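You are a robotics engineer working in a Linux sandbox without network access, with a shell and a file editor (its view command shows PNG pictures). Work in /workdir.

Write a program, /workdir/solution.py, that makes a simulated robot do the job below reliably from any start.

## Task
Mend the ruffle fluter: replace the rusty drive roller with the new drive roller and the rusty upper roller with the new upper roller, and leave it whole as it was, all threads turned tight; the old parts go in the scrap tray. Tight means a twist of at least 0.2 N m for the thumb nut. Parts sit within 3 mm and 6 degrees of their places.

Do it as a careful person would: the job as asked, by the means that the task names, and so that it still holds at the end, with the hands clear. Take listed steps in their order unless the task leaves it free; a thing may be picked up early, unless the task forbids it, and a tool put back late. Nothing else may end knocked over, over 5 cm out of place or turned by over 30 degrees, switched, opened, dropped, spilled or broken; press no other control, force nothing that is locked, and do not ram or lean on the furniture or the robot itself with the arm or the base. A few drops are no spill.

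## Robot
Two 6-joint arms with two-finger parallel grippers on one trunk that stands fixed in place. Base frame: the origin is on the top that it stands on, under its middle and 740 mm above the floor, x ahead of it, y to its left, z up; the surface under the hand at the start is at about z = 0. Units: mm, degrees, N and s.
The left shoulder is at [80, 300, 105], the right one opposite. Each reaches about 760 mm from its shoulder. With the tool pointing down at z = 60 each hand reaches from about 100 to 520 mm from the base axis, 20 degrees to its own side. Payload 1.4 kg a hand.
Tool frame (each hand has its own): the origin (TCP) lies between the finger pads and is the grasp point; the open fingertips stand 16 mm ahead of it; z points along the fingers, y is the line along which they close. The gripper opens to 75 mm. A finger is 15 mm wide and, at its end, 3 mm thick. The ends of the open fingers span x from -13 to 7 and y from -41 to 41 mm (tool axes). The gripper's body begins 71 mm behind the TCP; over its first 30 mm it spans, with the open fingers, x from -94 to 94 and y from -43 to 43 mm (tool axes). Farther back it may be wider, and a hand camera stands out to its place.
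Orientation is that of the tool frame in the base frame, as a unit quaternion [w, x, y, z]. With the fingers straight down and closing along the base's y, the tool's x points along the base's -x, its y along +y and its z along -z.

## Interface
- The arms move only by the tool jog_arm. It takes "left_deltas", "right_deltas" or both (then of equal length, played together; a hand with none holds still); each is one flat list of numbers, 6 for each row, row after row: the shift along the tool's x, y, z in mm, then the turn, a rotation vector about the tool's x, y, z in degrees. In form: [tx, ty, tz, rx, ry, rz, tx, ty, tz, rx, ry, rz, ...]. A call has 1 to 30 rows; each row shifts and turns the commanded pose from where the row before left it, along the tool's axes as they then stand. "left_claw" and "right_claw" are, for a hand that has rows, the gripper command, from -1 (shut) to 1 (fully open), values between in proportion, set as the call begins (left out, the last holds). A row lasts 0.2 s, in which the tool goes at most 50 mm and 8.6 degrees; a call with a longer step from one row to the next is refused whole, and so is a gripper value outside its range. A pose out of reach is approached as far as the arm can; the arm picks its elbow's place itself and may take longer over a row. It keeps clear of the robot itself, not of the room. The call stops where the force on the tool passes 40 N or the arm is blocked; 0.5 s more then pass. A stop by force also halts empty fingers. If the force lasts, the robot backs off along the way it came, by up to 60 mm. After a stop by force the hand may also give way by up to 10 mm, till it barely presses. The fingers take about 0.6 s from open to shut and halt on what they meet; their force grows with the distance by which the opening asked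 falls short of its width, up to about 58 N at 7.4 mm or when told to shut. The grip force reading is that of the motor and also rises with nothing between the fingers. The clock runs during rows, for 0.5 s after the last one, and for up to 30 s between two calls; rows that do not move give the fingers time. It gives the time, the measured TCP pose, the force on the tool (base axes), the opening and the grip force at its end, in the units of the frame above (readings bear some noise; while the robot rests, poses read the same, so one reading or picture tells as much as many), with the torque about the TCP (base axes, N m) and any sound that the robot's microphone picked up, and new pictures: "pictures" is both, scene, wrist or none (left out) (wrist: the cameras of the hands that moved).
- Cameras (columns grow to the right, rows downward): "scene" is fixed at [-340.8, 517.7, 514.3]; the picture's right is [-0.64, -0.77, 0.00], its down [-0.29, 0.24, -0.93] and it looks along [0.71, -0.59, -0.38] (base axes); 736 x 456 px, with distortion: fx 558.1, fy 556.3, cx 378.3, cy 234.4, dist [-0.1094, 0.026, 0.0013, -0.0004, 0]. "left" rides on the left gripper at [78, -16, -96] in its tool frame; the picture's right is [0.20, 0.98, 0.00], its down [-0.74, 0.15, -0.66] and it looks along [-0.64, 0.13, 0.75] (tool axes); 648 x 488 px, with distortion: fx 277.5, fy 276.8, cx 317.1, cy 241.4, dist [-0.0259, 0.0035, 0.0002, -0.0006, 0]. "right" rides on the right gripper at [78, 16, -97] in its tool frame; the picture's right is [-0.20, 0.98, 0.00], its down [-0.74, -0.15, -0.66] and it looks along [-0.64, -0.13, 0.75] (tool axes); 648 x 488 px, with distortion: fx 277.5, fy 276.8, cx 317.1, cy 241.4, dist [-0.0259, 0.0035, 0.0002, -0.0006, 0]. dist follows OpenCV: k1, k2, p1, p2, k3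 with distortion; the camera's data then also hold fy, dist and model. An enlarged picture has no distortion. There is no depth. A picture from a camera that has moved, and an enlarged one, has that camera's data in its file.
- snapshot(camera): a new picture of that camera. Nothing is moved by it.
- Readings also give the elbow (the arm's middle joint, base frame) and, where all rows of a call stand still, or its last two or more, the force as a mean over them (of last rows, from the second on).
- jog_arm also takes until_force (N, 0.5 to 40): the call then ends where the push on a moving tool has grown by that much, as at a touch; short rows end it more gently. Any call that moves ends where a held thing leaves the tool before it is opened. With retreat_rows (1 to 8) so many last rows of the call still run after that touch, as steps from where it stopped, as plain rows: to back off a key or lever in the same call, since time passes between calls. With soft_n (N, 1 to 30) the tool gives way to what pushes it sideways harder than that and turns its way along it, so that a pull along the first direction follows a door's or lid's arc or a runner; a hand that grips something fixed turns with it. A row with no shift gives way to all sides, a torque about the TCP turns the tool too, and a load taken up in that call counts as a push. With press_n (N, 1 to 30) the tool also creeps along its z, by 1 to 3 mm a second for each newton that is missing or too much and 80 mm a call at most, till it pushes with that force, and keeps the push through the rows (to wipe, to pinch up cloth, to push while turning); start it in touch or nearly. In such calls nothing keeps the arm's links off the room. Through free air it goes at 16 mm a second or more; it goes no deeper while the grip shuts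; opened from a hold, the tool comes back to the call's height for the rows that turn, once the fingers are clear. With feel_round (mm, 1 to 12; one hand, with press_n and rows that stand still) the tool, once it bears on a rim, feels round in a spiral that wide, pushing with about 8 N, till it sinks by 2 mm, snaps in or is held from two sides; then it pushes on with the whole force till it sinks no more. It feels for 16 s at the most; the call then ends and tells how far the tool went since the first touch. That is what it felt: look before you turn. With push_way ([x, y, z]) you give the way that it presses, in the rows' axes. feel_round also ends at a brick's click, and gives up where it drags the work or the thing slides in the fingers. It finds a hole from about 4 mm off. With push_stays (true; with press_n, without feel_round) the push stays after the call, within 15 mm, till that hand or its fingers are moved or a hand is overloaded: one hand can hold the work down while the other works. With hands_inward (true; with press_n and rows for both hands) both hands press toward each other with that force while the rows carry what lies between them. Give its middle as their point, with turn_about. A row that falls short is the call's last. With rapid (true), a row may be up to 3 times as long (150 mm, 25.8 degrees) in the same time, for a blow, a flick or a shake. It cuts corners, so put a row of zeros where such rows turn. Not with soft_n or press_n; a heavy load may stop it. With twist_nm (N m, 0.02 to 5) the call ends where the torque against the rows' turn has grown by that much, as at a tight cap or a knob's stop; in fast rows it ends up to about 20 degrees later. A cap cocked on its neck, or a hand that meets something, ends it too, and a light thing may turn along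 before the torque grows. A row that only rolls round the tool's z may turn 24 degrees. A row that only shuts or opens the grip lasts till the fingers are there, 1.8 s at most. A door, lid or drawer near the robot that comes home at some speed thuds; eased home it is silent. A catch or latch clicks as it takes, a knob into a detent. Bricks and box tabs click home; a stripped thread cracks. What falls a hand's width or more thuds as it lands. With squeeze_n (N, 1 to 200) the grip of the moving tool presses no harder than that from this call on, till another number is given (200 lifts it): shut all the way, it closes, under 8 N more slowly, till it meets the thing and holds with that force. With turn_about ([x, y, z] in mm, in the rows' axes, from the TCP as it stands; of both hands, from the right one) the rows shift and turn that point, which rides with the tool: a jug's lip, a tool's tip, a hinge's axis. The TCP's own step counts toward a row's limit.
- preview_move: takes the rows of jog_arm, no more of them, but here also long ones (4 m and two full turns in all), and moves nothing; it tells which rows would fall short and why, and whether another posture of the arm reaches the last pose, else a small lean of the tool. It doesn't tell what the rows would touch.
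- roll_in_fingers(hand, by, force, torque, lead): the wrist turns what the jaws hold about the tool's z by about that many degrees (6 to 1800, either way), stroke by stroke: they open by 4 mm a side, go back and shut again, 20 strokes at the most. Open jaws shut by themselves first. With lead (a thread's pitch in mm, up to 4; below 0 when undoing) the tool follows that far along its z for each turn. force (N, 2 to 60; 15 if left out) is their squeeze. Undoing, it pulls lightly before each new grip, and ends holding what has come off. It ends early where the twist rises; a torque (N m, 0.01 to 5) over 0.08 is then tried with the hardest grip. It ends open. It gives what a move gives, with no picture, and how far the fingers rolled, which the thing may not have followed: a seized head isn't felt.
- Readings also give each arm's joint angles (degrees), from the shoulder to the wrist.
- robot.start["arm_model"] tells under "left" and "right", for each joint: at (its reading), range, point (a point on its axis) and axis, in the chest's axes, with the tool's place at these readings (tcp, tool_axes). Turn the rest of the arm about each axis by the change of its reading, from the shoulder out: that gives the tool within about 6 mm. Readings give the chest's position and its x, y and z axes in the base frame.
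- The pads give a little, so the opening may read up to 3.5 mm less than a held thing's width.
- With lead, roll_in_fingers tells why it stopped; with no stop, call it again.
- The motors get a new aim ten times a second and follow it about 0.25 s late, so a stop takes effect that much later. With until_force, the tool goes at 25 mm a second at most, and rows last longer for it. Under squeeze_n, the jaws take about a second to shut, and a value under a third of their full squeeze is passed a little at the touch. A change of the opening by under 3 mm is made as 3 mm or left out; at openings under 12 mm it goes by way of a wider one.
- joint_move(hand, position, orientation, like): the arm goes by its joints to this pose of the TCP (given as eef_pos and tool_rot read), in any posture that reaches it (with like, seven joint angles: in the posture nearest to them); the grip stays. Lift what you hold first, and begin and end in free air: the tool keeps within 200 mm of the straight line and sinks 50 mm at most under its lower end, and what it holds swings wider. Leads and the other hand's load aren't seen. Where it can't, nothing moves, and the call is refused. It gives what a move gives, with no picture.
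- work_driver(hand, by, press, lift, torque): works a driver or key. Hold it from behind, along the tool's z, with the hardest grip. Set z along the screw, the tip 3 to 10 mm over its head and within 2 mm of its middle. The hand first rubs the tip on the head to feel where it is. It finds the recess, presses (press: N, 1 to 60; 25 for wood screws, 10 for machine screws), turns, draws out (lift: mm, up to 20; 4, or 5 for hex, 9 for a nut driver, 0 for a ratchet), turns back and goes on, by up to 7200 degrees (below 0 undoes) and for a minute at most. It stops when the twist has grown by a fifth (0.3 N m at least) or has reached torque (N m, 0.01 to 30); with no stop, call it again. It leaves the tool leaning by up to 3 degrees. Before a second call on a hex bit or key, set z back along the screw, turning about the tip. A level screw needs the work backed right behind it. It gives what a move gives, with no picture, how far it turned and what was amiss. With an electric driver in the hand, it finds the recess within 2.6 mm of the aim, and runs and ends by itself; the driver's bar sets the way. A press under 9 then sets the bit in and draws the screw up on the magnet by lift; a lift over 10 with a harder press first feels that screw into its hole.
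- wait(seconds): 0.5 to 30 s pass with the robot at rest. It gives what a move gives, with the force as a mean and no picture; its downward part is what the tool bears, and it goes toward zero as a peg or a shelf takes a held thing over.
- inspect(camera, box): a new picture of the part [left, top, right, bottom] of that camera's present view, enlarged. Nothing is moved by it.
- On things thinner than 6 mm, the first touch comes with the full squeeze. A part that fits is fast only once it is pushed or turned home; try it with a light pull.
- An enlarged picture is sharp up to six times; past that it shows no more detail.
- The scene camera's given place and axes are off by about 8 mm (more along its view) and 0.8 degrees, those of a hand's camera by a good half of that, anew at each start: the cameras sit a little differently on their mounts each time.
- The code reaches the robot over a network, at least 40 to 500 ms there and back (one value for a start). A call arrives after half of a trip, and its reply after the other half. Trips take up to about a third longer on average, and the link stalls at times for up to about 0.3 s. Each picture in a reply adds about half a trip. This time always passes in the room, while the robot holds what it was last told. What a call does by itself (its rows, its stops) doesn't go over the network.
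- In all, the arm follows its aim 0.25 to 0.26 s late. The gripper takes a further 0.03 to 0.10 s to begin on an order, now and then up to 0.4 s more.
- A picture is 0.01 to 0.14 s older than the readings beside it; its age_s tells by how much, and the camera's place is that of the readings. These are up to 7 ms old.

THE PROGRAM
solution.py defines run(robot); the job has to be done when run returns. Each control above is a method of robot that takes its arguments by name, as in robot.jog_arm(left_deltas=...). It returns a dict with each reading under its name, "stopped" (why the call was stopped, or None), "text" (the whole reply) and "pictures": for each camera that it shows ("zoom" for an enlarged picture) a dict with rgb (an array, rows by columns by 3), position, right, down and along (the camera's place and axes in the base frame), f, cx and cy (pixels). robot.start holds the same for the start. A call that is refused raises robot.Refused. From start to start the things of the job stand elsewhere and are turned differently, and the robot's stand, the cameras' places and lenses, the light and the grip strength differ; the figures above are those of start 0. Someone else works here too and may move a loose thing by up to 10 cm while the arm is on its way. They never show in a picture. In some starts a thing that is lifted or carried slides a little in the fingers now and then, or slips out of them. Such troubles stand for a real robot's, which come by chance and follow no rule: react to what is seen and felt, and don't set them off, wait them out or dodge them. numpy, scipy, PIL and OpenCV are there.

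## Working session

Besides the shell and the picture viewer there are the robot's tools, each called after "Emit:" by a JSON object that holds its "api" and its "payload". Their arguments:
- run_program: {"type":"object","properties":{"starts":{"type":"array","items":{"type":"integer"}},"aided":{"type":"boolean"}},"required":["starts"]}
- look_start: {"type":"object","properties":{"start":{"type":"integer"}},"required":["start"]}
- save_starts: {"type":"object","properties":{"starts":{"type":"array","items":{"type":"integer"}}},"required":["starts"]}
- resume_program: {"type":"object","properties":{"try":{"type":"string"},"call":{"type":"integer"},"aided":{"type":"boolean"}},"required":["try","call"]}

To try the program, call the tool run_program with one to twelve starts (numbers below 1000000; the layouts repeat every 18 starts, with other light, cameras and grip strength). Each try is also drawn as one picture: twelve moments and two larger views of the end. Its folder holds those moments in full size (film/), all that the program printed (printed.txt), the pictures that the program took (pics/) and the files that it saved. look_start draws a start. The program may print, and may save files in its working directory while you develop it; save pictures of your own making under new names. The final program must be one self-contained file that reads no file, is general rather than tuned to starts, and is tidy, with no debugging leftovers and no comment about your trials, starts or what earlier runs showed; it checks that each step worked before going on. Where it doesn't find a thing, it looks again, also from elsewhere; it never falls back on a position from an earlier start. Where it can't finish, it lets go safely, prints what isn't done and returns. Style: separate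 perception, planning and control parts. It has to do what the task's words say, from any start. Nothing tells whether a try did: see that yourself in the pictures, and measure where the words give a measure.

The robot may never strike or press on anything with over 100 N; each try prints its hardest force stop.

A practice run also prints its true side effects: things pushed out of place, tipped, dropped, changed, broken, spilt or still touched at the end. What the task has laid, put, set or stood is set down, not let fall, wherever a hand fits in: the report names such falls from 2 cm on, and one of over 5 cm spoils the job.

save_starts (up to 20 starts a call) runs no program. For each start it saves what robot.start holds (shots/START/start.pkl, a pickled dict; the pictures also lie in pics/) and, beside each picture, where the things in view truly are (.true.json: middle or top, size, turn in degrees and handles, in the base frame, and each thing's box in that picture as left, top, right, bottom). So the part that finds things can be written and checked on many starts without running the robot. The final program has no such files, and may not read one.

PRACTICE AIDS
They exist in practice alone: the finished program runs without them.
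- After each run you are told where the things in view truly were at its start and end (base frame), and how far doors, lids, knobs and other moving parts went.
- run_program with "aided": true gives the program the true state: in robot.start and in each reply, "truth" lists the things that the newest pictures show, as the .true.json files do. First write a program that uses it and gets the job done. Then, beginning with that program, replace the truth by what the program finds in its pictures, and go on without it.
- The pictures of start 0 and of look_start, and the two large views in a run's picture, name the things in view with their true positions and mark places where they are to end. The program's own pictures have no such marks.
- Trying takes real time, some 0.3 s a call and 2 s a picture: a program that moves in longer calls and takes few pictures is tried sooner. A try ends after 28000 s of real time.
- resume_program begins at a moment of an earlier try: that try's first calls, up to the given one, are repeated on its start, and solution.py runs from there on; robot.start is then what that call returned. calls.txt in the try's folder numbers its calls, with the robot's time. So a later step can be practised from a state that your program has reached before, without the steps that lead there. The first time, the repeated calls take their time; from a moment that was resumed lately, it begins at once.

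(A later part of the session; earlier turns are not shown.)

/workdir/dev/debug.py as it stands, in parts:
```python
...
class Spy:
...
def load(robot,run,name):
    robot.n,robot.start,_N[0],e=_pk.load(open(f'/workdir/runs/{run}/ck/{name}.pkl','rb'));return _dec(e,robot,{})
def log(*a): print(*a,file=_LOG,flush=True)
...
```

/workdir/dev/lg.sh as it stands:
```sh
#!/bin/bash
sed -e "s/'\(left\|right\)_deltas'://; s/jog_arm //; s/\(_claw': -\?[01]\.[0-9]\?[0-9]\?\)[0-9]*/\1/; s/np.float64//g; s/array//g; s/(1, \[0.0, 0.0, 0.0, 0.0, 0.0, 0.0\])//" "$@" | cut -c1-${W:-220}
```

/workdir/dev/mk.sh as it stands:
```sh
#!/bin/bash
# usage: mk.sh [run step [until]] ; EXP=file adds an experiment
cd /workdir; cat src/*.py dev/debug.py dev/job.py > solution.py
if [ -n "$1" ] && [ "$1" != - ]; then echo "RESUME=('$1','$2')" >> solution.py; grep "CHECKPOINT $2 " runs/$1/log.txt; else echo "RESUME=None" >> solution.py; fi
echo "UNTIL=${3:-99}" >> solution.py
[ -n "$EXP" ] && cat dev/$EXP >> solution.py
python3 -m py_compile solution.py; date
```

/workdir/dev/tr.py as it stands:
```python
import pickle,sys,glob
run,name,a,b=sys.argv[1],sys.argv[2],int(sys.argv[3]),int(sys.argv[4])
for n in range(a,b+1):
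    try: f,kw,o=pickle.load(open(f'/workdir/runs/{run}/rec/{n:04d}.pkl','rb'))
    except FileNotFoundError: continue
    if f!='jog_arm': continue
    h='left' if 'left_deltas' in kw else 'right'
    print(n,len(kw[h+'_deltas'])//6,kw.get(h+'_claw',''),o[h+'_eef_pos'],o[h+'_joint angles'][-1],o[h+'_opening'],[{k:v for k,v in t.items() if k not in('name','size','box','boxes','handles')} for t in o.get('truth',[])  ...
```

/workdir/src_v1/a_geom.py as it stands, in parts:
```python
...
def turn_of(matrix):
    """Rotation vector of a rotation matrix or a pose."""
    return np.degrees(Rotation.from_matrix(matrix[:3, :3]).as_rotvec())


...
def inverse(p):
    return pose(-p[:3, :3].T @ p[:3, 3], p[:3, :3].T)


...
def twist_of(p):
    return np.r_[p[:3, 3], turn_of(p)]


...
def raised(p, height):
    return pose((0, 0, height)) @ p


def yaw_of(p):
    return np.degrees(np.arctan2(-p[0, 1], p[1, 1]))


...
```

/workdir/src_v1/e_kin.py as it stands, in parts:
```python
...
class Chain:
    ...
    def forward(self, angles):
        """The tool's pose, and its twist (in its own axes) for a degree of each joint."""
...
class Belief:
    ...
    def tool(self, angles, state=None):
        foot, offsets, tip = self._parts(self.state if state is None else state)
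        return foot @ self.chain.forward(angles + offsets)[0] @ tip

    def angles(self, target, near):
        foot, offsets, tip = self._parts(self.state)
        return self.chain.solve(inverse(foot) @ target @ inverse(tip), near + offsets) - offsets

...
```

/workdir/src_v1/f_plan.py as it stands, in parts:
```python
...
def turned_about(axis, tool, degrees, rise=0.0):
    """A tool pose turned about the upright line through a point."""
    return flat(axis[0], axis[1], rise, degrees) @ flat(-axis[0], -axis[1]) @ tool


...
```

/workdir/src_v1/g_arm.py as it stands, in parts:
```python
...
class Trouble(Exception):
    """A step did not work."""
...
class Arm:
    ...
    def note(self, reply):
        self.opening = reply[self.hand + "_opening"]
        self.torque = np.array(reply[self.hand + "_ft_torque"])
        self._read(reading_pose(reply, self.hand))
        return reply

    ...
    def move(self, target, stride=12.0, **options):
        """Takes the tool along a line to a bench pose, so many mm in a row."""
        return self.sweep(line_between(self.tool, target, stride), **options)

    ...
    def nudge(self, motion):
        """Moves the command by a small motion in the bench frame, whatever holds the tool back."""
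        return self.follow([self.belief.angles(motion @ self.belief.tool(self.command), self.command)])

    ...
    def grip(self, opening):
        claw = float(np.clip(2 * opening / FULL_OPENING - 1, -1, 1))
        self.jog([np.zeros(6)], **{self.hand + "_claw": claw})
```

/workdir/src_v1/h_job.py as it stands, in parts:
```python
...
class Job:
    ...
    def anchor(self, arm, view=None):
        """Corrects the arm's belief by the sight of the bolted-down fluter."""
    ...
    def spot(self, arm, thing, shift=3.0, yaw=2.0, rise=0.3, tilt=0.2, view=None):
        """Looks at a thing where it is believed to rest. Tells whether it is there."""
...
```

```bash
cd /workdir && W=170 dev/lg.sh runs/018_start5/log.txt | tail -28; python3 dev/tr.py 018_start5 nut 170 181 2| sed 's/{.centre.: .139[^}]*}//' | cut -c1-170;  W=170 dev/lg.sh runs/018_start0/log.txt | tail -12;  W=170 dev/lg.sh runs/018_start0/log.txt | grep -A16 -m1 "> set_down"
```

```text
  #166 t348.2 {'rapid': True,  (13, [3.6, 14.4, -3.4, -10.8, 0.8, -180.7])} -> p[285.0, -119.4, 141.7] F[3.6, 3.8, 4.2] M[-0.12, 0.0, -0.08] op24.8 g57.8  
>>>> pulls_off right
  #167 t349.4 { (2, [0.4, -3.9, -16.1, 0.2, 0.3, 0.1])} -> p[284.8, -120.1, 142.6] F[-4.2, -7.0, -12.3] M[0.51, -0.67, 0.04] op25.0 g58.1  
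  #168 t350.4 { (1, [2.8, 0.6, 15.1, -1.3, 0.4, 0.5])} -> p[286.4, -120.6, 141.9] F[0.0, 0.6, 0.2] M[0.28, -0.39, -0.02] op25.0 g57.7  
>>>> regrip right right thumb nut [21.0, -74.0, 134.0, -67.8, 163.7, 1.8] 90 -90 False
  #169 t351.5 {'right_claw': 0.18,  } -> p[285.5, -120.0, 141.9] F[-0.7, 0.1, -1.3] M[0.01, 0.01, 0.0] op44.9 g0.0  
  #170 t354.9 {'rapid': True,  (13, [14.7, -10.7, 2.7, 12.4, 0.7, 180.1])} -> p[281.8, -121.1, 138.4] F[4.7, 3.8, 2.3] M[0.02, 0.03, 0.06] op44.9 g0.0  
  #171 t356.6 {'right_claw': -1.0,  } -> p[281.7, -121.4, 138.3] F[1.0, 3.3, 0.7] M[-0.15, 0.09, 0.02] op24.7 g58.2  
  #172 t360.0 {'rapid': True,  (13, [3.1, 14.7, -3.4, -10.9, 0.8, -180.6])} -> p[285.0, -119.9, 141.9] F[1.9, 1.0, 2.1] M[0.08, -0.06, -0.05] op24.7 g58.2  
>>>> pulls_off right
  #173 t361.2 { (2, [-0.1, -3.6, -15.9, 0.0, 0.1, 0.0])} -> p[284.8, -120.8, 156.7] F[-1.1, -2.0, -2.2] M[0.0, -0.08, -0.01] op24.7 g58.0  
>>> lift right right thumb nut -2.9
  #174 t362.2 { (1, [0.9, -0.6, 7.5, 0.3, 0.0, 0.1])} -> p[285.2, -119.4, 154.5] F[1.7, 0.3, 1.9] M[-0.12, -0.03, -0.03] op24.7 g58.1  
>>> set_down right right thumb nut [-120.0, -123.2, 0.0, 0.0, 0.0, 15.0]
>>>> carry right right thumb nut [-120.0, -123.2, 18.0, 0.0, 0.0, 15.0]
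  #175 t366.9 { (19, [25.5, 150.0, 90.9, 4.5, 2.6, 75.1])} -> p[145.4, -169.8, 70.4] F[-1.1, 0.5, 1.2] M[-0.04, 0.05, -0.03] op24.7 g57.8  right hand out of reach, approa
  fit41 score 1.00 n39 f931 d[ 3.   2.5 -0.2  1.6 -1.9  0. ] sd[0.6 0.5 0.9 0.9 0.9 0.6] 0.0s
  = gauge right thumb nut True [-117.9, -120.1, 34.6, 2.0, -1.7, 14.9]  err[-1.3, 3.2, 3.6] tilt1 grip [-1.9, -0.3, 39.4, 68.7, -165.9, -0.6]
  #177 t368.6 { (9, [3.7, 0.7, 39.1, -0.2, 2.5, -0.0])} -> p[145.5, -169.7, 69.9] F[-1.2, -0.9, 1.2] M[-0.01, 0.03, -0.04] op24.7 g58.3  right hand out of reach, approach
>>>> let_go right right thumb nut
  #178 t369.6 { (1, [-3.8, -0.6, -44.3, -0.2, -3.2, 0.1])} -> p[146.5, -172.2, 108.0] F[-1.4, 1.0, -3.4] M[0.09, -0.07, -0.02] op24.7 g57.7  
  #179 t370.8 {'right_claw': 0.15,  } -> p[146.5, -171.7, 108.1] F[0.2, 0.6, -2.7] M[0.02, -0.05, -0.02] op43.7 g0.1  
  #180 t372.4 { (4, [-4.9, -2.4, -83.6, 0.1, -1.4, 0.2])} -> p[145.3, -175.5, 189.4] F[0.0, -2.5, -3.8] M[0.03, -0.05, 0.02] op43.7 g0.1  right hand out of reach, approac
  fit42 score 0.34 n56 f1241 d[17.6  6.   1.7  0.5 -0.7  0.2] sd[0.6 0.6 1.5 0.4 0.4 3.2] 0.4s
  = spot right thumb nut False [-120.0, -123.2, 0.0, 0.0, 0.0, 15.0]  err[-13.0, -13.2, 6.0] tilt75 
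!! set_down the right thumb nut is not where it was set down
!! take_out the right thumb nut is not where it was set down
!! take_off the right thumb nut is not where it was set down
170 13  [281.8, -121.1, 138.4] 76.3 44.9 [, {'centre': [281.0, -124.0, 118.0], 'yaw': 178.0, 'tilt': 0, 'foot_top_z': [101.0, 135.0]}]
171 1 -1.0 [281.7, -121.4, 138.3] 76.6 24.7 [, {'centre': [281.0, -124.0, 118.0], 'yaw': 178.0, 'tilt': 0, 'foot_top_z': [101.0, 135.0]}]
172 13  [285.0, -119.9, 141.9] -89.5 24.7 [, {'centre': [281.0, -124.0, 118.0], 'yaw': -2.0, 'tilt': 1, 'foot_top_z': [101.0, 136.0]}]
173 2  [284.8, -120.8, 156.7] -89.5 24.7 [, {'centre': [280.0, -125.0, 133.0], 'yaw': -2.0, 'tilt': 1, 'foot_top_z': [115.0, 150.0]}]
174 1  [285.2, -119.4, 154.5] -89.5 24.7 [, {'centre': [281.0, -124.0, 131.0], 'yaw': -2.0, 'tilt': 1, 'foot_top_z': [114.0, 148.0]}]
175 19  [145.4, -169.8, 70.4] -2.5 24.7 [, {'centre': [143.0, -174.0, 48.0], 'yaw': -77.0, 'tilt': 1, 'foot_top_z': [31.0, 66.0]}]
177 9  [145.5, -169.7, 69.9] -2.5 24.7 [, {'centre': [143.0, -174.0, 48.0], 'yaw': -77.0, 'tilt': 1, 'foot_top_z': [31.0, 65.0]}]
178 1  [146.5, -172.2, 108.0] -3.0 24.7 [, {'centre': [144.0, -175.0, 86.0], 'yaw': -77.0, 'tilt': 3, 'foot_top_z': [68.0, 103.0]}]
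179 1 0.15999999999999992 [146.5, -171.7, 108.1] -3.0 43.7 [, {'centre': [162.0, -145.0, 20.0], 'yaw': -2.0, 'tilt': 125, 'foot_top_z': [-5.0, 45.0]}]
180 4  [145.3, -175.5, 189.4] -3.4 43.7 [, {'centre': [153.0, -160.0, 11.0], 'yaw': -46.0, 'tilt': 75, 'foot_top_z': [-11.0, 33.0]}]
  fit86 score 0.79 n504 f278 d[-0.7  1.  -0.8 -0.1  0.2  0.3] sd[0.1 0.2 0.3 0.1 0.1 0.1] 1.0s
  fit87 score 0.74 n202 f408 d[ 0.3 -0.   0.3  0.1 -0.2 -0.1] sd[0.1 0.1 0.3 0.2 0.3 0.1] 0.3s
  = spot yoke True [0.3, -0.0, 89.3, 0.1, -0.2, -0.1]  err[0.3, 0.9, 0.3] tilt0 
CHECKPOINT 9 call 334
> fit left thumb nut
>> reach_for left thumb nut [-21.0, 74.0, 95.0, 0.0, 0.0, 0.0]
  #335 t584.4 {'right_claw': 0.21,  } -> p[305.1, -103.1, 156.9] F[-3.3, -1.9, -2.4] M[0.05, -0.03, 0.02] op45.6 g0.0  
  #336 t587.7 { (13, [-99.0, 143.0, 92.7, 2.4, 4.2, 14.5])} -> p[183.8, 35.1, 85.2] F[1.9, 2.4, 1.5] M[-0.09, 0.07, 0.02] op45.6 g0.1  
  fit88 score 0.00 n60 f920 d[0. 0. 0. 0. 0. 0.] sd[5.1 5.1 0.9 0.3 0.3 3. ] 0.4s
  = spot left thumb nut False [-120.5, 132.3, 0.0, 0.0, 0.0, 30.0]  err[77.5, 13.3, 6.0] tilt74 
!! reach_for the left thumb nut is not where it was
!! fit the left thumb nut is not where it was
>>> set_down right left thumb nut [-120.0, 133.2, 0.0, 0.0, 0.0, 30.0]
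>>>> carry right left thumb nut [-120.0, 133.2, 18.0, 0.0, 0.0, 30.0]
  #99 t198.6 { (18, [-67.7, 80.8, 105.2, 5.6, 3.0, 60.1])} -> p[181.6, 35.8, 55.5] F[0.1, 1.2, 1.6] M[-0.06, 0.07, 0.02] op24.7 g57.7  
  fit31 score 0.97 n38 f907 d[ 0.2 -0.3 -0.8  0.5 -0.6  0. ] sd[0.6 0.4 0.9 0.8 0.8 0.6] 0.0s
  = gauge left thumb nut True [-124.0, 133.2, 15.9, 0.8, -0.7, 30.4]  err[-1.2, -0.0, -0.1] tilt1 grip [2.1, -0.4, 39.8, 68.1, -164.4, -1.4]
  #101 t200.6 { (5, [0.1, -4.3, 22.9, -0.8, 0.7, 0.2])} -> p[187.3, 35.9, 39.3] F[-0.5, 0.4, 5.8] M[-0.02, -0.05, -0.04] op24.7 g57.6  
>>>> let_go right left thumb nut
  #102 t201.7 { (1, [-1.9, -0.9, -13.1, 0.5, -1.1, 0.3])} -> p[187.2, 35.7, 40.3] F[0.7, 3.3, 0.8] M[-0.08, -0.05, 0.0] op24.7 g57.5  
  #103 t202.7 {'right_claw': 0.15,  } -> p[187.4, 35.6, 40.2] F[-0.7, 0.1, 0.4] M[-0.02, 0.06, -0.01] op43.7 g0.0  
  #104 t204.2 { (4, [-3.4, 0.3, -51.9, 0.0, -0.6, -0.0])} -> p[188.1, 35.9, 83.7] F[-0.1, 1.5, -2.1] M[0.03, -0.03, -0.01] op43.7 g0.1  
  fit32 score 0.98 n60 f921 d[-0.6 -0.1  0.9  0.1 -0.1 -0. ] sd[0.5 0.4 1.1 0.4 0.4 3.2] 0.0s
  = spot left thumb nut True [-120.5, 132.3, 0.0, 0.0, 0.0, 30.0]  err[-2.5, -0.7, 0.0] tilt0 
CHECKPOINT 2 call 105
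> take_off right thumb nut
>> take_out right thumb nut [-120.0, -113.2, 0.0, 0.0, 0.0, 0.0]
>>> reach_for right thumb nut [-120.0, -113.2, 0.0, 0.0, 0.0, 0.0]
  #106 t206.1 {'right_claw': 0.21,  } -> p[188.4, 36.0, 84.0] F[1.2, 1.0, -1.4] M[0.05, -0.07, -0.05] op46.6 g0.1  
```

```bash
cd /workdir && grep -h "#175 \|#177 \|#180 " runs/018_start5/log.txt | cut -c170-900; python3 dev/tr.py 018_start0 nut 100 337 2| sed 's/.foot_top_z.: [^}]*//g' | awk '{k=$0; sub(/^[^{]*/,"",k); if(k!=p) print; p=k}' | awk '$1>175' | cut -c1-200; grep -h "out of reach" runs/018_*/log.txt | cut -c1-20,170-500 | head -30
```

```text
and out of reach, approached as far as the arm can: row 19 (row 19: the arm would meet the robot's body; short by 18.0 mm and 0.0 degrees)
d out of reach, approached as far as the arm can: row 2 (row 2: the arm would meet the robot's body; short by 4.0 mm and 0.0 degrees)
nd out of reach, approached as far as the arm can: row 4 (row 4: joint 4 at its end (1 is at the shoulder); short by 3.0 mm and 0.0 degrees)
176 21  [188.1, -209.4, 54.9] 6.8 24.7 [{'centre': [192.0, 33.0, 17.0], 'yaw': -62.0, 'tilt': 0, }, {'centre': [190.0, -212.0, 35.0], 'yaw': -89.0, 'tilt': 1, }]
178 5  [188.0, -210.6, 36.9] 6.5 24.7 [{'centre': [192.0, 33.0, 17.0], 'yaw': -62.0, 'tilt': 0, }, {'centre': [190.0, -213.0, 17.0], 'yaw': -89.0, 'tilt': 1, }]
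180 1 0.15999999999999992 [187.8, -210.5, 37.4] 6.5 43.7 [{'centre': [192.0, 33.0, 17.0], 'yaw': -62.0, 'tilt': 0, }, {'centre': [190.0, -213.0, 17.0], 'yaw': -89.0, 'tilt': 0, }]
336 13  [183.8, 35.1, 85.2] -1.2 45.6 [{'centre': [141.0, 23.0, 17.0], 'yaw': -61.0, 'tilt': 1, }, {'centre': [190.0, -213.0, 17.0], 'yaw': -89.0, 'tilt': 0, }]
  #175 t366.9 jog_arand out of reach, approached as far as the arm can: row 19 (row 19: the arm would meet the robot's body; short by 18.0 mm and 0.0 degrees)
  #177 t368.6 jog_ard out of reach, approached as far as the arm can: row 2 (row 2: the arm would meet the robot's body; short by 4.0 mm and 0.0 degrees)
  #180 t372.4 jog_arnd out of reach, approached as far as the arm can: row 4 (row 4: joint 4 at its end (1 is at the shoulder); short by 3.0 mm and 0.0 degrees)
```

```bash
cd /workdir && cat > dev/x2.py <<'E'
def _un(self,arm,nut,grasp):
    arm.grip(0);R=arm.robot
    def step(d):
        arm.nudge(turned_about(nut.home[:2,3],np.eye(4),d));m1=arm.torque[2]
        arm.note(R.wait(seconds=0.5))
        lag=turn_of(arm.chain.forward(arm.command)[0]@inverse(arm.chain.forward(arm.angles)[0]))[2]
        t=min([t for t in R.truth if t['name']=='thumb nut'],key=lambda t:-t['centre'][1])
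        log(f'STEP {d} nut {t["yaw"]} tool {yaw_of(arm.tool):.1f} lag {lag:.2f} Mz {m1} {arm.torque[2]} op {arm.opening}')
    for d in [2]*8+[4]*8+[-4]*8+[-2]*30: step(d)
    raise Trouble('x')
Job.unscrew=_un
E
EXP=x2.py dev/mk.sh
```

```text
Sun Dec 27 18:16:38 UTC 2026
```

Emit:
{"api": "run_program", "payload": {"starts": [4,5], "aided": true}}

```text
start 4: the program ran to its end; ended at 215 s after 139 calls; force stops 0; side effects: fluter nut1 is still touched; picture: runs/019_start4/film.png
truly, at the start (base frame, mm): new drive roller middle [353.0, 344.0, 35.0], turned 171.0 degrees; new upper roller middle [434.0, 341.0, 35.0], turned 171.0 degrees; fluter yoke middle [310.0, 50.0, 101.0], turned -90.0 degrees; thumb nut middle [331.0, -24.0, 112.0], turned -90.0 degrees; rusty drive roller middle [310.0, 40.0, 52.0], turned 179.0 degrees; rusty upper roller middle [310.0, 50.0, 80.0], turned -177.0 degrees; scrap tray top [310.0, -240.0, 4.0], turned -90.0 degrees; roller cradle middle [393.0, 348.0, 19.0], turned -99.0 degrees; scrap tray middle [310.0, -240.0, 15.0], turned -90.0 degrees; fabric remnant middle [345.0, -560.0, 15.0], turned -93.0 degrees; leaflet middle [616.0, -63.0, 133.0], turned -83.0 degrees; fabric remnant middle [625.0, -560.0, 15.0], turned -87.0 degrees; fabric remnant middle [345.0, 660.0, 15.0], turned -88.0 degrees; fabric remnant middle [625.0, 660.0, 15.0], turned -91.0 degrees
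truly, at the end (base frame, mm): new drive roller middle [353.0, 344.0, 35.0], turned 171.0 degrees; new upper roller middle [434.0, 341.0, 35.0], turned 171.0 degrees; fluter yoke middle [310.0, 50.0, 101.0], turned -90.0 degrees; thumb nut middle [289.0, 124.0, 112.0], turned -124.0 degrees; rusty drive roller middle [310.0, 40.0, 52.0], turned 179.0 degrees; rusty upper roller middle [310.0, 50.0, 80.0], turned -177.0 degrees; scrap tray top [310.0, -240.0, 4.0], turned -90.0 degrees; fabric remnant middle [345.0, -560.0, 15.0], turned -93.0 degrees; scrap tray middle [310.0, -240.0, 15.0], turned -90.0 degrees; roller cradle middle [393.0, 348.0, 19.0], turned -99.0 degrees; notions box middle [80.0, -622.0, 60.0], turned -180.0 degrees; leaflet middle [616.0, -63.0, 133.0], turned -83.0 degrees; fabric remnant middle [625.0, -560.0, 15.0], turned -87.0 degrees
Stopped: x. Not done: take off the left thumb nut; take off the right thumb nut; take off the yoke; scrap the rusty upper roller; scrap the rusty drive roller; fit the new drive roller; fit the new upper roller; fit the yoke; fit the left thumb nut; fit the right thumb nut; move the hands clear.

start 5: the program ran to its end; ended at 197 s after 141 calls; force stops 0; side effects: fluter nut1 is still touched; picture: runs/019_start5/film.png
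truly, at the start (base frame, mm): new drive roller middle [223.0, 221.0, 35.0], turned -145.0 degrees; new upper roller middle [284.0, 274.0, 35.0], turned -145.0 degrees; fluter yoke middle [260.0, -50.0, 101.0], turned -90.0 degrees; thumb nut middle [239.0, 24.0, 112.0], turned -90.0 degrees; thumb nut middle [281.0, -124.0, 112.0], turned -90.0 degrees; rusty drive roller middle [260.0, -60.0, 52.0], turned 179.0 degrees; rusty upper roller middle [260.0, -50.0, 80.0], turned -177.0 degrees; scrap tray top [260.0, -340.0, 4.0], turned -90.0 degrees; roller cradle middle [250.0, 251.0, 19.0], turned -55.0 degrees; scrap tray middle [260.0, -340.0, 15.0], turned -90.0 degrees; fabric remnant middle [295.0, 560.0, 15.0], turned -88.0 degrees; leaflet middle [573.0, -31.0, 133.0], turned -104.0 degrees; fabric remnant middle [575.0, 560.0, 15.0], turned -91.0 degrees; fabric remnant middle [295.0, -660.0, 15.0], turned -93.0 degrees; fabric remnant middle [575.0, -660.0, 15.0], turned -87.0 degrees
truly, at the end (base frame, mm): new drive roller middle [223.0, 221.0, 35.0], turned -145.0 degrees; new upper roller middle [284.0, 274.0, 35.0], turned -145.0 degrees; fluter yoke middle [260.0, -50.0, 101.0], turned -90.0 degrees; thumb nut middle [239.0, 24.0, 112.0], turned -124.0 degrees; thumb nut middle [281.0, -124.0, 112.0], turned -90.0 degrees; rusty drive roller middle [260.0, -60.0, 52.0], turned 179.0 degrees; rusty upper roller middle [260.0, -50.0, 80.0], turned -177.0 degrees; scrap tray top [260.0, -340.0, 4.0], turned -90.0 degrees; scrap tray middle [260.0, -340.0, 15.0], turned -90.0 degrees; roller cradle middle [250.0, 251.0, 19.0], turned -55.0 degrees; fabric remnant middle [295.0, -660.0, 15.0], turned -93.0 degrees; leaflet middle [573.0, -31.0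, 133.0], turned -104.0 degrees; notions box middle [30.0, -722.0, 60.0], turned -180.0 degrees; fabric remnant middle [575.0, -660.0, 15.0], turned -87.0 degrees
Stopped: x. Not done: take off the left thumb nut; take off the right thumb nut; take off the yoke; scrap the rusty upper roller; scrap the rusty drive roller; fit the new drive roller; fit the new upper roller; fit the yoke; fit the left thumb nut; fit the right thumb nut; move the hands clear.
```

```bash
cd /workdir; paste <(grep STEP runs/019_start4/log.txt | cut -c6-) <(grep STEP runs/019_start5/log.txt| cut -c6-) | column -t; grep -i "crack\|sound\|heard" runs/019*/log.txt | head
```

```text
bash: column: command not found
```

```bash
cd /workdir && paste <(grep STEP runs/019_start4/log.txt | cut -c6-) <(grep STEP runs/019_start5/log.txt| cut -c6-)
```

```text
2 nut -90.0 tool -44.6 lag 0.90 Mz -0.12 -0.07 op 24.6	2 nut -89.0 tool -59.2 lag 1.28 Mz -0.07 -0.07 op 24.6
2 nut -88.0 tool -42.9 lag 1.05 Mz -0.11 -0.09 op 24.6	2 nut -87.0 tool -57.1 lag 1.07 Mz -0.1 -0.13 op 24.6
2 nut -86.0 tool -41.1 lag 1.13 Mz -0.13 -0.1 op 24.6	2 nut -85.0 tool -55.2 lag 1.12 Mz -0.1 -0.08 op 24.6
2 nut -84.0 tool -39.1 lag 1.02 Mz -0.12 -0.06 op 24.6	2 nut -83.0 tool -53.2 lag 1.06 Mz -0.1 -0.09 op 24.6
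2 nut -82.0 tool -36.9 lag 0.84 Mz -0.11 -0.08 op 24.6	2 nut -81.0 tool -51.3 lag 1.11 Mz -0.09 -0.08 op 24.6
2 nut -80.0 tool -35.1 lag 1.03 Mz -0.11 -0.08 op 24.6	2 nut -79.0 tool -49.1 lag 0.95 Mz -0.08 -0.1 op 24.6
2 nut -78.0 tool -33.0 lag 1.00 Mz -0.11 -0.08 op 24.6	2 nut -77.0 tool -47.4 lag 1.20 Mz -0.11 -0.1 op 24.6
2 nut -76.0 tool -31.0 lag 0.97 Mz -0.09 -0.11 op 24.6	2 nut -75.0 tool -45.5 lag 1.34 Mz -0.06 -0.08 op 24.6
4 nut -72.0 tool -27.1 lag 1.08 Mz -0.04 -0.08 op 24.6	4 nut -71.0 tool -41.0 lag 0.87 Mz -0.1 -0.08 op 24.6
4 nut -68.0 tool -22.9 lag 0.85 Mz -0.12 -0.09 op 24.6	4 nut -67.0 tool -37.5 lag 1.34 Mz -0.08 -0.1 op 24.6
4 nut -64.0 tool -18.9 lag 0.87 Mz -0.06 -0.11 op 24.6	4 nut -63.0 tool -33.3 lag 1.13 Mz -0.1 -0.11 op 24.6
4 nut -61.0 tool -15.3 lag 1.28 Mz -0.08 -0.1 op 24.6	4 nut -59.0 tool -29.1 lag 0.95 Mz -0.07 -0.07 op 24.6
4 nut -56.0 tool -11.0 lag 0.91 Mz -0.12 -0.11 op 24.6	4 nut -55.0 tool -25.1 lag 0.94 Mz -0.08 -0.07 op 24.6
4 nut -53.0 tool -7.4 lag 1.34 Mz -0.04 -0.09 op 24.6	4 nut -51.0 tool -21.2 lag 1.07 Mz -0.09 -0.08 op 24.6
4 nut -48.0 tool -3.0 lag 0.98 Mz -0.07 -0.08 op 24.6	4 nut -47.0 tool -17.5 lag 1.35 Mz -0.07 -0.06 op 24.6
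4 nut -44.0 tool 1.0 lag 0.97 Mz -0.07 -0.09 op 24.6	4 nut -43.0 tool -13.5 lag 1.29 Mz -0.07 -0.1 op 24.6
-4 nut -46.0 tool -0.8 lag -1.08 Mz 0.04 0.09 op 24.6	-4 nut -45.0 tool -15.6 lag -0.63 Mz 0.05 0.06 op 24.6
-4 nut -49.0 tool -4.2 lag -1.41 Mz 0.09 0.08 op 24.6	-4 nut -48.0 tool -19.3 lag -0.80 Mz 0.12 0.06 op 24.6
-4 nut -54.0 tool -8.6 lag -0.93 Mz 0.02 0.07 op 24.6	-4 nut -52.0 tool -22.9 lag -1.06 Mz 0.07 0.07 op 24.6
-4 nut -58.0 tool -12.5 lag -1.01 Mz 0.07 0.09 op 24.6	-4 nut -56.0 tool -27.1 lag -0.83 Mz 0.08 0.07 op 24.6
-4 nut -62.0 tool -16.5 lag -1.09 Mz 0.09 0.12 op 24.6	-4 nut -60.0 tool -30.9 lag -1.02 Mz 0.07 0.08 op 24.6
-4 nut -66.0 tool -20.7 lag -0.91 Mz 0.13 0.06 op 24.6	-4 nut -64.0 tool -35.0 lag -0.95 Mz 0.06 0.11 op 24.6
-4 nut -70.0 tool -24.6 lag -0.93 Mz 0.11 0.07 op 24.6	-4 nut -68.0 tool -39.1 lag -0.84 Mz 0.04 0.1 op 24.6
-4 nut -74.0 tool -28.6 lag -0.92 Mz 0.12 0.1 op 24.6	-4 nut -72.0 tool -43.2 lag -0.77 Mz 0.07 0.09 op 24.6
-2 nut -75.0 tool -30.1 lag -1.50 Mz 0.12 0.1 op 24.6	-2 nut -74.0 tool -45.0 lag -0.91 Mz 0.11 0.09 op 24.6
-2 nut -78.0 tool -32.5 lag -1.00 Mz 0.08 0.08 op 24.6	-2 nut -76.0 tool -47.0 lag -0.95 Mz 0.08 0.1 op 24.6
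-2 nut -80.0 tool -34.5 lag -1.08 Mz 0.09 0.12 op 24.6	-2 nut -78.0 tool -49.1 lag -0.79 Mz 0.11 0.11 op 24.6
-2 nut -82.0 tool -36.4 lag -1.15 Mz 0.14 0.12 op 24.6	-2 nut -80.0 tool -50.8 lag -1.15 Mz 0.11 0.11 op 24.6
-2 nut -83.0 tool -38.2 lag -1.35 Mz 0.12 0.09 op 24.6	-2 nut -82.0 tool -53.1 lag -0.83 Mz 0.09 0.09 op 24.6
-2 nut -85.0 tool -40.2 lag -1.39 Mz 0.13 0.09 op 24.6	-2 nut -84.0 tool -54.8 lag -1.13 Mz 0.1 0.08 op 24.6
-2 nut -87.0 tool -42.2 lag -1.32 Mz 0.12 0.11 op 24.6	-2 nut -86.0 tool -56.9 lag -1.08 Mz 0.1 0.11 op 24.6
-2 nut -89.0 tool -44.2 lag -1.31 Mz 0.17 0.12 op 24.6	-2 nut -88.0 tool -59.0 lag -0.97 Mz 0.1 0.14 op 24.6
-2 nut -91.0 tool -46.0 lag -1.57 Mz 0.08 0.13 op 24.6	-2 nut -90.0 tool -60.8 lag -1.11 Mz 0.12 0.09 op 24.6
-2 nut -93.0 tool -48.0 lag -1.61 Mz 0.13 0.1 op 24.6	-2 nut -92.0 tool -62.9 lag -1.10 Mz 0.16 0.1 op 24.6
-2 nut -95.0 tool -50.2 lag -1.31 Mz 0.14 0.14 op 24.6	-2 nut -94.0 tool -64.8 lag -1.19 Mz 0.11 0.09 op 24.6
-2 nut -97.0 tool -51.9 lag -1.66 Mz 0.12 0.11 op 24.6	-2 nut -96.0 tool -66.7 lag -1.27 Mz 0.1 0.15 op 24.6
-2 nut -99.0 tool -54.0 lag -1.51 Mz 0.14 0.12 op 24.6	-2 nut -97.0 tool -68.6 lag -1.36 Mz 0.18 0.15 op 24.6
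-2 nut -100.0 tool -55.6 lag -1.92 Mz 0.16 0.13 op 24.6	-2 nut -99.0 tool -70.6 lag -1.38 Mz 0.15 0.13 op 24.6
-2 nut -102.0 tool -57.4 lag -2.12 Mz 0.26 0.2 op 24.6	-2 nut -101.0 tool -72.4 lag -1.49 Mz 0.17 0.16 op 24.6
-2 nut -104.0 tool -59.8 lag -1.86 Mz 0.25 0.2 op 24.6	-2 nut -103.0 tool -74.2 lag -1.75 Mz 0.19 0.13 op 24.6
-2 nut -105.0 tool -61.1 lag -2.42 Mz 0.31 0.21 op 24.6	-2 nut -104.0 tool -76.0 lag -1.94 Mz 0.2 0.19 op 24.6
-2 nut -107.0 tool -63.0 lag -2.51 Mz 0.21 0.26 op 24.6	-2 nut -106.0 tool -78.0 lag -1.98 Mz 0.28 0.2 op 24.6
-2 nut -109.0 tool -65.1 lag -2.45 Mz 0.35 0.23 op 24.6	-2 nut -108.0 tool -79.9 lag -2.02 Mz 0.26 0.29 op 24.6
-2 nut -111.0 tool -66.7 lag -2.85 Mz 0.29 0.25 op 24.6	-2 nut -110.0 tool -81.5 lag -2.38 Mz 0.29 0.27 op 24.6
-2 nut -113.0 tool -68.7 lag -2.88 Mz 0.34 0.27 op 24.6	-2 nut -112.0 tool -83.5 lag -2.41 Mz 0.32 0.32 op 24.6
-2 nut -114.0 tool -70.4 lag -3.13 Mz 0.37 0.32 op 24.6	-2 nut -113.0 tool -85.3 lag -2.62 Mz 0.41 0.3 op 24.6
-2 nut -116.0 tool -72.5 lag -3.09 Mz 0.39 0.34 op 24.6	-2 nut -115.0 tool -87.2 lag -2.75 Mz 0.45 0.32 op 24.6
-2 nut -118.0 tool -74.4 lag -3.21 Mz 0.4 0.35 op 24.6	-2 nut -116.0 tool -89.0 lag -2.96 Mz 0.44 0.37 op 24.6
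-2 nut -119.0 tool -75.9 lag -3.64 Mz 0.46 0.38 op 24.6	-2 nut -118.0 tool -90.7 lag -3.16 Mz 0.45 0.36 op 24.6
-2 nut -120.0 tool -77.7 lag -3.86 Mz 0.45 0.43 op 24.6	-2 nut -119.0 tool -92.7 lag -3.21 Mz 0.6 0.42 op 24.6
-2 nut -121.0 tool -79.6 lag -3.89 Mz 0.6 0.43 op 24.6	-2 nut -120.0 tool -94.2 lag -3.74 Mz 0.51 0.45 op 24.6
-2 nut -122.0 tool -81.7 lag -3.86 Mz 0.5 0.42 op 24.6	-2 nut -121.0 tool -96.1 lag -3.79 Mz 0.48 0.44 op 24.6
-2 nut -123.0 tool -83.4 lag -4.15 Mz 0.53 0.47 op 24.6	-2 nut -123.0 tool -97.8 lag -4.07 Mz 0.54 0.49 op 24.6
-2 nut -124.0 tool -85.4 lag -4.13 Mz 0.55 0.47 op 24.6	-2 nut -124.0 tool -100.0 lag -3.95 Mz 0.57 0.49 op 24.6
```

```bash
cd /workdir && python3 dev/tr.py 018_start4 nut 440 514 2| sed 's/{.centre.: .289[^}]*}//' | awk '$2>1' | cut -c1-150; W=170 dev/lg.sh runs/018_start4/log.txt | grep -A8 "#499 "
```

```text
440 3  [189.6, -53.9, 56.0] 0.4 24.6 [, {'centre': [192.0, -63.0, 35.0], 'yaw': -76.0, 'tilt': 1, 'foot_top_z': [17.0, 52.0]}]
442 13  [333.8, -12.9, 157.5] -0.7 24.6 [, {'centre': [334.0, -19.0, 137.0], 'yaw': -91.0, 'tilt': 2, 'foot_top_z': [120.0, 155.0]}]
450 4  [331.5, -17.7, 138.4] -0.6 24.6 [, {'centre': [331.0, -24.0, 118.0], 'yaw': -91.0, 'tilt': 0, 'foot_top_z': [101.0, 135.0]}]
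451 7  [330.3, -20.4, 138.6] 83.9 24.6 [, {'centre': [331.0, -24.0, 118.0], 'yaw': 179.0, 'tilt': 0, 'foot_top_z': [101.0, 135.0]}]
453 12  [327.3, -14.5, 135.0] -85.1 44.5 [, {'centre': [331.0, -24.0, 118.0], 'yaw': 179.0, 'tilt': 0, 'foot_top_z': [101.0, 135.0]}]
457 13  [329.9, -19.8, 133.9] 83.7 24.6 [, {'centre': [331.0, -24.0, 117.0], 'yaw': 0.0, 'tilt': 0, 'foot_top_z': [100.0, 134.0]}]
459 13  [326.6, -11.2, 135.3] -85.6 44.8 [, {'centre': [331.0, -24.0, 117.0], 'yaw': 0.0, 'tilt': 0, 'foot_top_z': [100.0, 134.0]}]
461 13  [331.0, -20.9, 133.6] 83.6 24.9 [, {'centre': [331.0, -24.0, 117.0], 'yaw': 180.0, 'tilt': 0, 'foot_top_z': [100.0, 134.0]}]
463 13  [327.1, -13.2, 135.6] -85.3 44.8 [, {'centre': [331.0, -24.0, 117.0], 'yaw': 180.0, 'tilt': 0, 'foot_top_z': [100.0, 134.0]}]
465 13  [330.5, -20.6, 134.8] 83.8 24.9 [, {'centre': [331.0, -24.0, 116.0], 'yaw': 0.0, 'tilt': 0, 'foot_top_z': [99.0, 133.0]}]
467 13  [327.1, -12.8, 137.6] -85.0 44.8 [, {'centre': [331.0, -24.0, 116.0], 'yaw': 0.0, 'tilt': 0, 'foot_top_z': [99.0, 133.0]}]
469 13  [330.7, -20.6, 136.0] 83.8 24.9 [, {'centre': [331.0, -24.0, 116.0], 'yaw': -180.0, 'tilt': 0, 'foot_top_z': [99.0, 133.0]}]
471 13  [328.2, -13.8, 137.0] -85.3 44.8 [, {'centre': [331.0, -24.0, 116.0], 'yaw': -180.0, 'tilt': 0, 'foot_top_z': [99.0, 133.0]}]
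475 13  [330.2, -20.1, 135.5] 84.0 24.9 [, {'centre': [331.0, -24.0, 115.0], 'yaw': 0.0, 'tilt': 0, 'foot_top_z': [98.0, 132.0]}]
477 13  [328.3, -13.2, 136.0] -85.2 44.8 [, {'centre': [331.0, -24.0, 115.0], 'yaw': 0.0, 'tilt': 0, 'foot_top_z': [98.0, 132.0]}]
479 13  [330.5, -20.4, 134.1] 83.6 24.9 [, {'centre': [331.0, -24.0, 115.0], 'yaw': -179.0, 'tilt': 0, 'foot_top_z': [98.0, 132.0]}]
481 12  [326.6, -11.9, 134.3] -85.2 44.8 [, {'centre': [331.0, -24.0, 115.0], 'yaw': -179.0, 'tilt': 0, 'foot_top_z': [98.0, 132.0]}]
483 13  [331.4, -21.4, 133.0] 83.5 24.9 [, {'centre': [331.0, -24.0, 114.0], 'yaw': 1.0, 'tilt': 0, 'foot_top_z': [97.0, 131.0]}]
485 12  [327.8, -11.6, 135.5] -85.2 44.8 [, {'centre': [331.0, -24.0, 114.0], 'yaw': 1.0, 'tilt': 0, 'foot_top_z': [97.0, 131.0]}]
487 13  [331.0, -20.8, 133.5] 83.2 24.9 [, {'centre': [331.0, -24.0, 114.0], 'yaw': -178.0, 'tilt': 0, 'foot_top_z': [97.0, 131.0]}]
489 12  [327.4, -12.7, 133.5] -85.4 44.8 [, {'centre': [331.0, -24.0, 114.0], 'yaw': -178.0, 'tilt': 0, 'foot_top_z': [97.0, 131.0]}]
493 13  [329.8, -19.6, 131.8] 83.7 24.9 [, {'centre': [331.0, -24.0, 113.0], 'yaw': 2.0, 'tilt': 0, 'foot_top_z': [96.0, 130.0]}]
495 13  [327.4, -13.5, 133.4] -85.3 44.8 [, {'centre': [331.0, -24.0, 113.0], 'yaw': 1.0, 'tilt': 0, 'foot_top_z': [96.0, 130.0]}]
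497 13  [330.0, -20.0, 131.8] 83.9 24.9 [, {'centre': [331.0, -24.0, 113.0], 'yaw': -179.0, 'tilt': 0, 'foot_top_z': [96.0, 130.0]}]
499 13  [327.4, -12.8, 132.9] -85.0 44.8 [, {'centre': [331.0, -24.0, 113.0], 'yaw': -179.0, 'tilt': 0, 'foot_top_z': [96.0, 130.0]}]
501 13  [329.9, -19.7, 131.7] 83.6 24.9 [, {'centre': [331.0, -24.0, 112.0], 'yaw': 1.0, 'tilt': 0, 'foot_top_z': [95.0, 129.0]}]
503 12  [326.2, -11.2, 132.8] -85.1 44.8 [, {'centre': [331.0, -24.0, 112.0], 'yaw': 1.0, 'tilt': 0, 'foot_top_z': [95.0, 129.0]}]
505 13  [330.0, -13.9, 130.8] -51.0 24.9 [, {'centre': [331.0, -24.0, 112.0], 'yaw': -36.0, 'tilt': 0, 'foot_top_z': [95.0, 129.0]}]
514 4  [329.3, -14.5, 174.5] -46.9 43.7 [, {'centre': [331.0, -24.0, 112.0], 'yaw': -39.0, 'tilt': 0, 'foot_top_z': [95.0, 129.0]}]
  #499 t1033.5 {'rapid': True,  (13, [-0.3, 4.9, -3.0, -8.6, 0.7, -181.2])} -> p[327.4, -12.8, 132.9] F[4.5, 5.4, 1.9] M[-0.09, -0.04, -0.06] op44.8 g0.0  
  #500 t1034.8 {'right_claw': -1.0,  } -> p[327.0, -12.9, 132.8] F[3.6, 5.3, 2.0] M[-0.24, 0.13, -0.04] op24.9 g52.0  
  #501 t1039.5 {'rapid': True, 'twist_nm': 0.25,  (13, [12.6, -5.2, 2.4, 9.2, -1.3, 181.1])} -> p[329.9, -19.7, 131.7] F[2.9, 1.3, 1.2] M[0.4, -0.32, 0.08] op24.9 g53.0  
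>>> regrip right right thumb nut [21.5, -73.9, 132.3, -67.8, 163.7, 2.6] -89.9 90 False
  #502 t1040.9 {'right_claw': 0.18,  } -> p[329.4, -21.1, 130.2] F[3.2, 3.1, 1.6] M[-0.02, 0.05, 0.09] op44.8 g0.0  
  #503 t1044.2 {'rapid': True,  (12, [-0.2, 4.6, -2.9, -8.4, 0.8, -181.2])} -> p[326.2, -11.2, 132.8] F[5.2, 6.3, 3.4] M[-0.08, 0.06, -0.06] op44.8 g0.0  
  #504 t1045.5 {'right_claw': -1.0,  } -> p[325.9, -11.7, 131.7] F[3.5, 2.1, 0.6] M[-0.23, 0.19, -0.04] op24.9 g52.0  
  #505 t1047.3 {'rapid': True, 'twist_nm': 0.25,  (13, [13.3, -5.4, 2.5, 9.3, -1.4, 181.2])} -> p[330.0, -13.9, 130.8] F[3.1, 3.9, 2.7] M[0.0, 0.03, 0.0] op24.9 g52.5 sto
>>> tighten right right thumb nut
```

```bash
cd /workdir && cat > dev/x3.py <<'E'
def run(robot):
    R=Spy(robot);arm=Arm.__new__(Arm)
    job,_=load(R,'018_start4','11');arm=job.arms[1];nut=job.scene.nuts[1]
    arm.note(robot.start);arm.command=arm.angles.copy()
    job.anchor(arm);job.spot(arm,nut,.2,.1,.5);log('tool',twist_of(arm.tool),'nut in tool',twist_of(inverse(arm.tool)@nut.pose))
    def step(d):
        arm.nudge(turned_about(nut.home[:2,3],np.eye(4),d));m1=arm.torque[2]
        arm.note(R.wait(seconds=0.5))
        lag=turn_of(arm.chain.forward(arm.command)[0]@inverse(arm.chain.forward(arm.angles)[0]))[2]
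        t=min([t for t in R.truth if t['name']=='thumb nut'],key=lambda t:t['centre'][1])
        log(f'STEP {d} nut {t["yaw"]} tool {yaw_of(arm.tool):.1f} z {arm.tool[2,3]:.1f} lag {lag:.2f} Mz {m1} {arm.torque[2]} op {arm.opening}')
    arm.grip(44);arm.move(raised(arm.tool,4));arm.grip(0)
    for d in [4]*2+[-2]*8+[-4]*24:
        step(d)
        if arm.torque[2]>.45: break
    job.anchor(arm)
E
EXP=x3.py dev/mk.sh
```

```text
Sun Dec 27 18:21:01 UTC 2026
```

Emit:
{"api": "resume_program", "payload": {"try": "018_start4", "call": 512, "aided": true}}

```text
start 4: the program ran to its end; ended at 1141 s after 66 calls; force stops 0; side effects: fluter nut2 is still touched; picture: runs/020_start4/film.png
truly, at the start (base frame, mm): new drive roller middle [353.0, 344.0, 35.0], turned 171.0 degrees; new upper roller middle [434.0, 341.0, 35.0], turned 171.0 degrees; fluter yoke middle [310.0, 50.0, 101.0], turned -90.0 degrees; thumb nut middle [331.0, -24.0, 112.0], turned -90.0 degrees; rusty drive roller middle [310.0, 40.0, 52.0], turned 179.0 degrees; rusty upper roller middle [310.0, 50.0, 80.0], turned -177.0 degrees; scrap tray top [310.0, -240.0, 4.0], turned -90.0 degrees; roller cradle middle [393.0, 348.0, 19.0], turned -99.0 degrees; scrap tray middle [310.0, -240.0, 15.0], turned -90.0 degrees; fabric remnant middle [345.0, -560.0, 15.0], turned -93.0 degrees; leaflet middle [616.0, -63.0, 133.0], turned -83.0 degrees; fabric remnant middle [625.0, -560.0, 15.0], turned -87.0 degrees; fabric remnant middle [345.0, 660.0, 15.0], turned -88.0 degrees; fabric remnant middle [625.0, 660.0, 15.0], turned -91.0 degrees
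truly, at the end (base frame, mm): new drive roller middle [310.0, 40.0, 52.0], turned 180.0 degrees; new upper roller middle [310.0, 49.0, 80.0], turned 0.0 degrees; fluter yoke middle [311.0, 51.0, 101.0], turned -90.0 degrees; thumb nut middle [289.0, 124.0, 112.0], turned -104.0 degrees; thumb nut middle [331.0, -24.0, 112.0], turned -123.0 degrees; rusty drive roller middle [270.0, -230.0, 22.0], turned -25.0 degrees; rusty upper roller middle [338.0, -249.0, 18.0], turned -15.0 degrees; scrap tray top [310.0, -240.0, 4.0], turned -90.0 degrees; roller cradle middle [392.0, 348.0, 19.0], turned -99.0 degrees; scrap tray middle [310.0, -240.0, 15.0], turned -90.0 degrees; leaflet middle [616.0, -63.0, 133.0], turned -83.0 degrees; fabric remnant middle [345.0, 660.0, 15.0], turned -88.0 degrees
```

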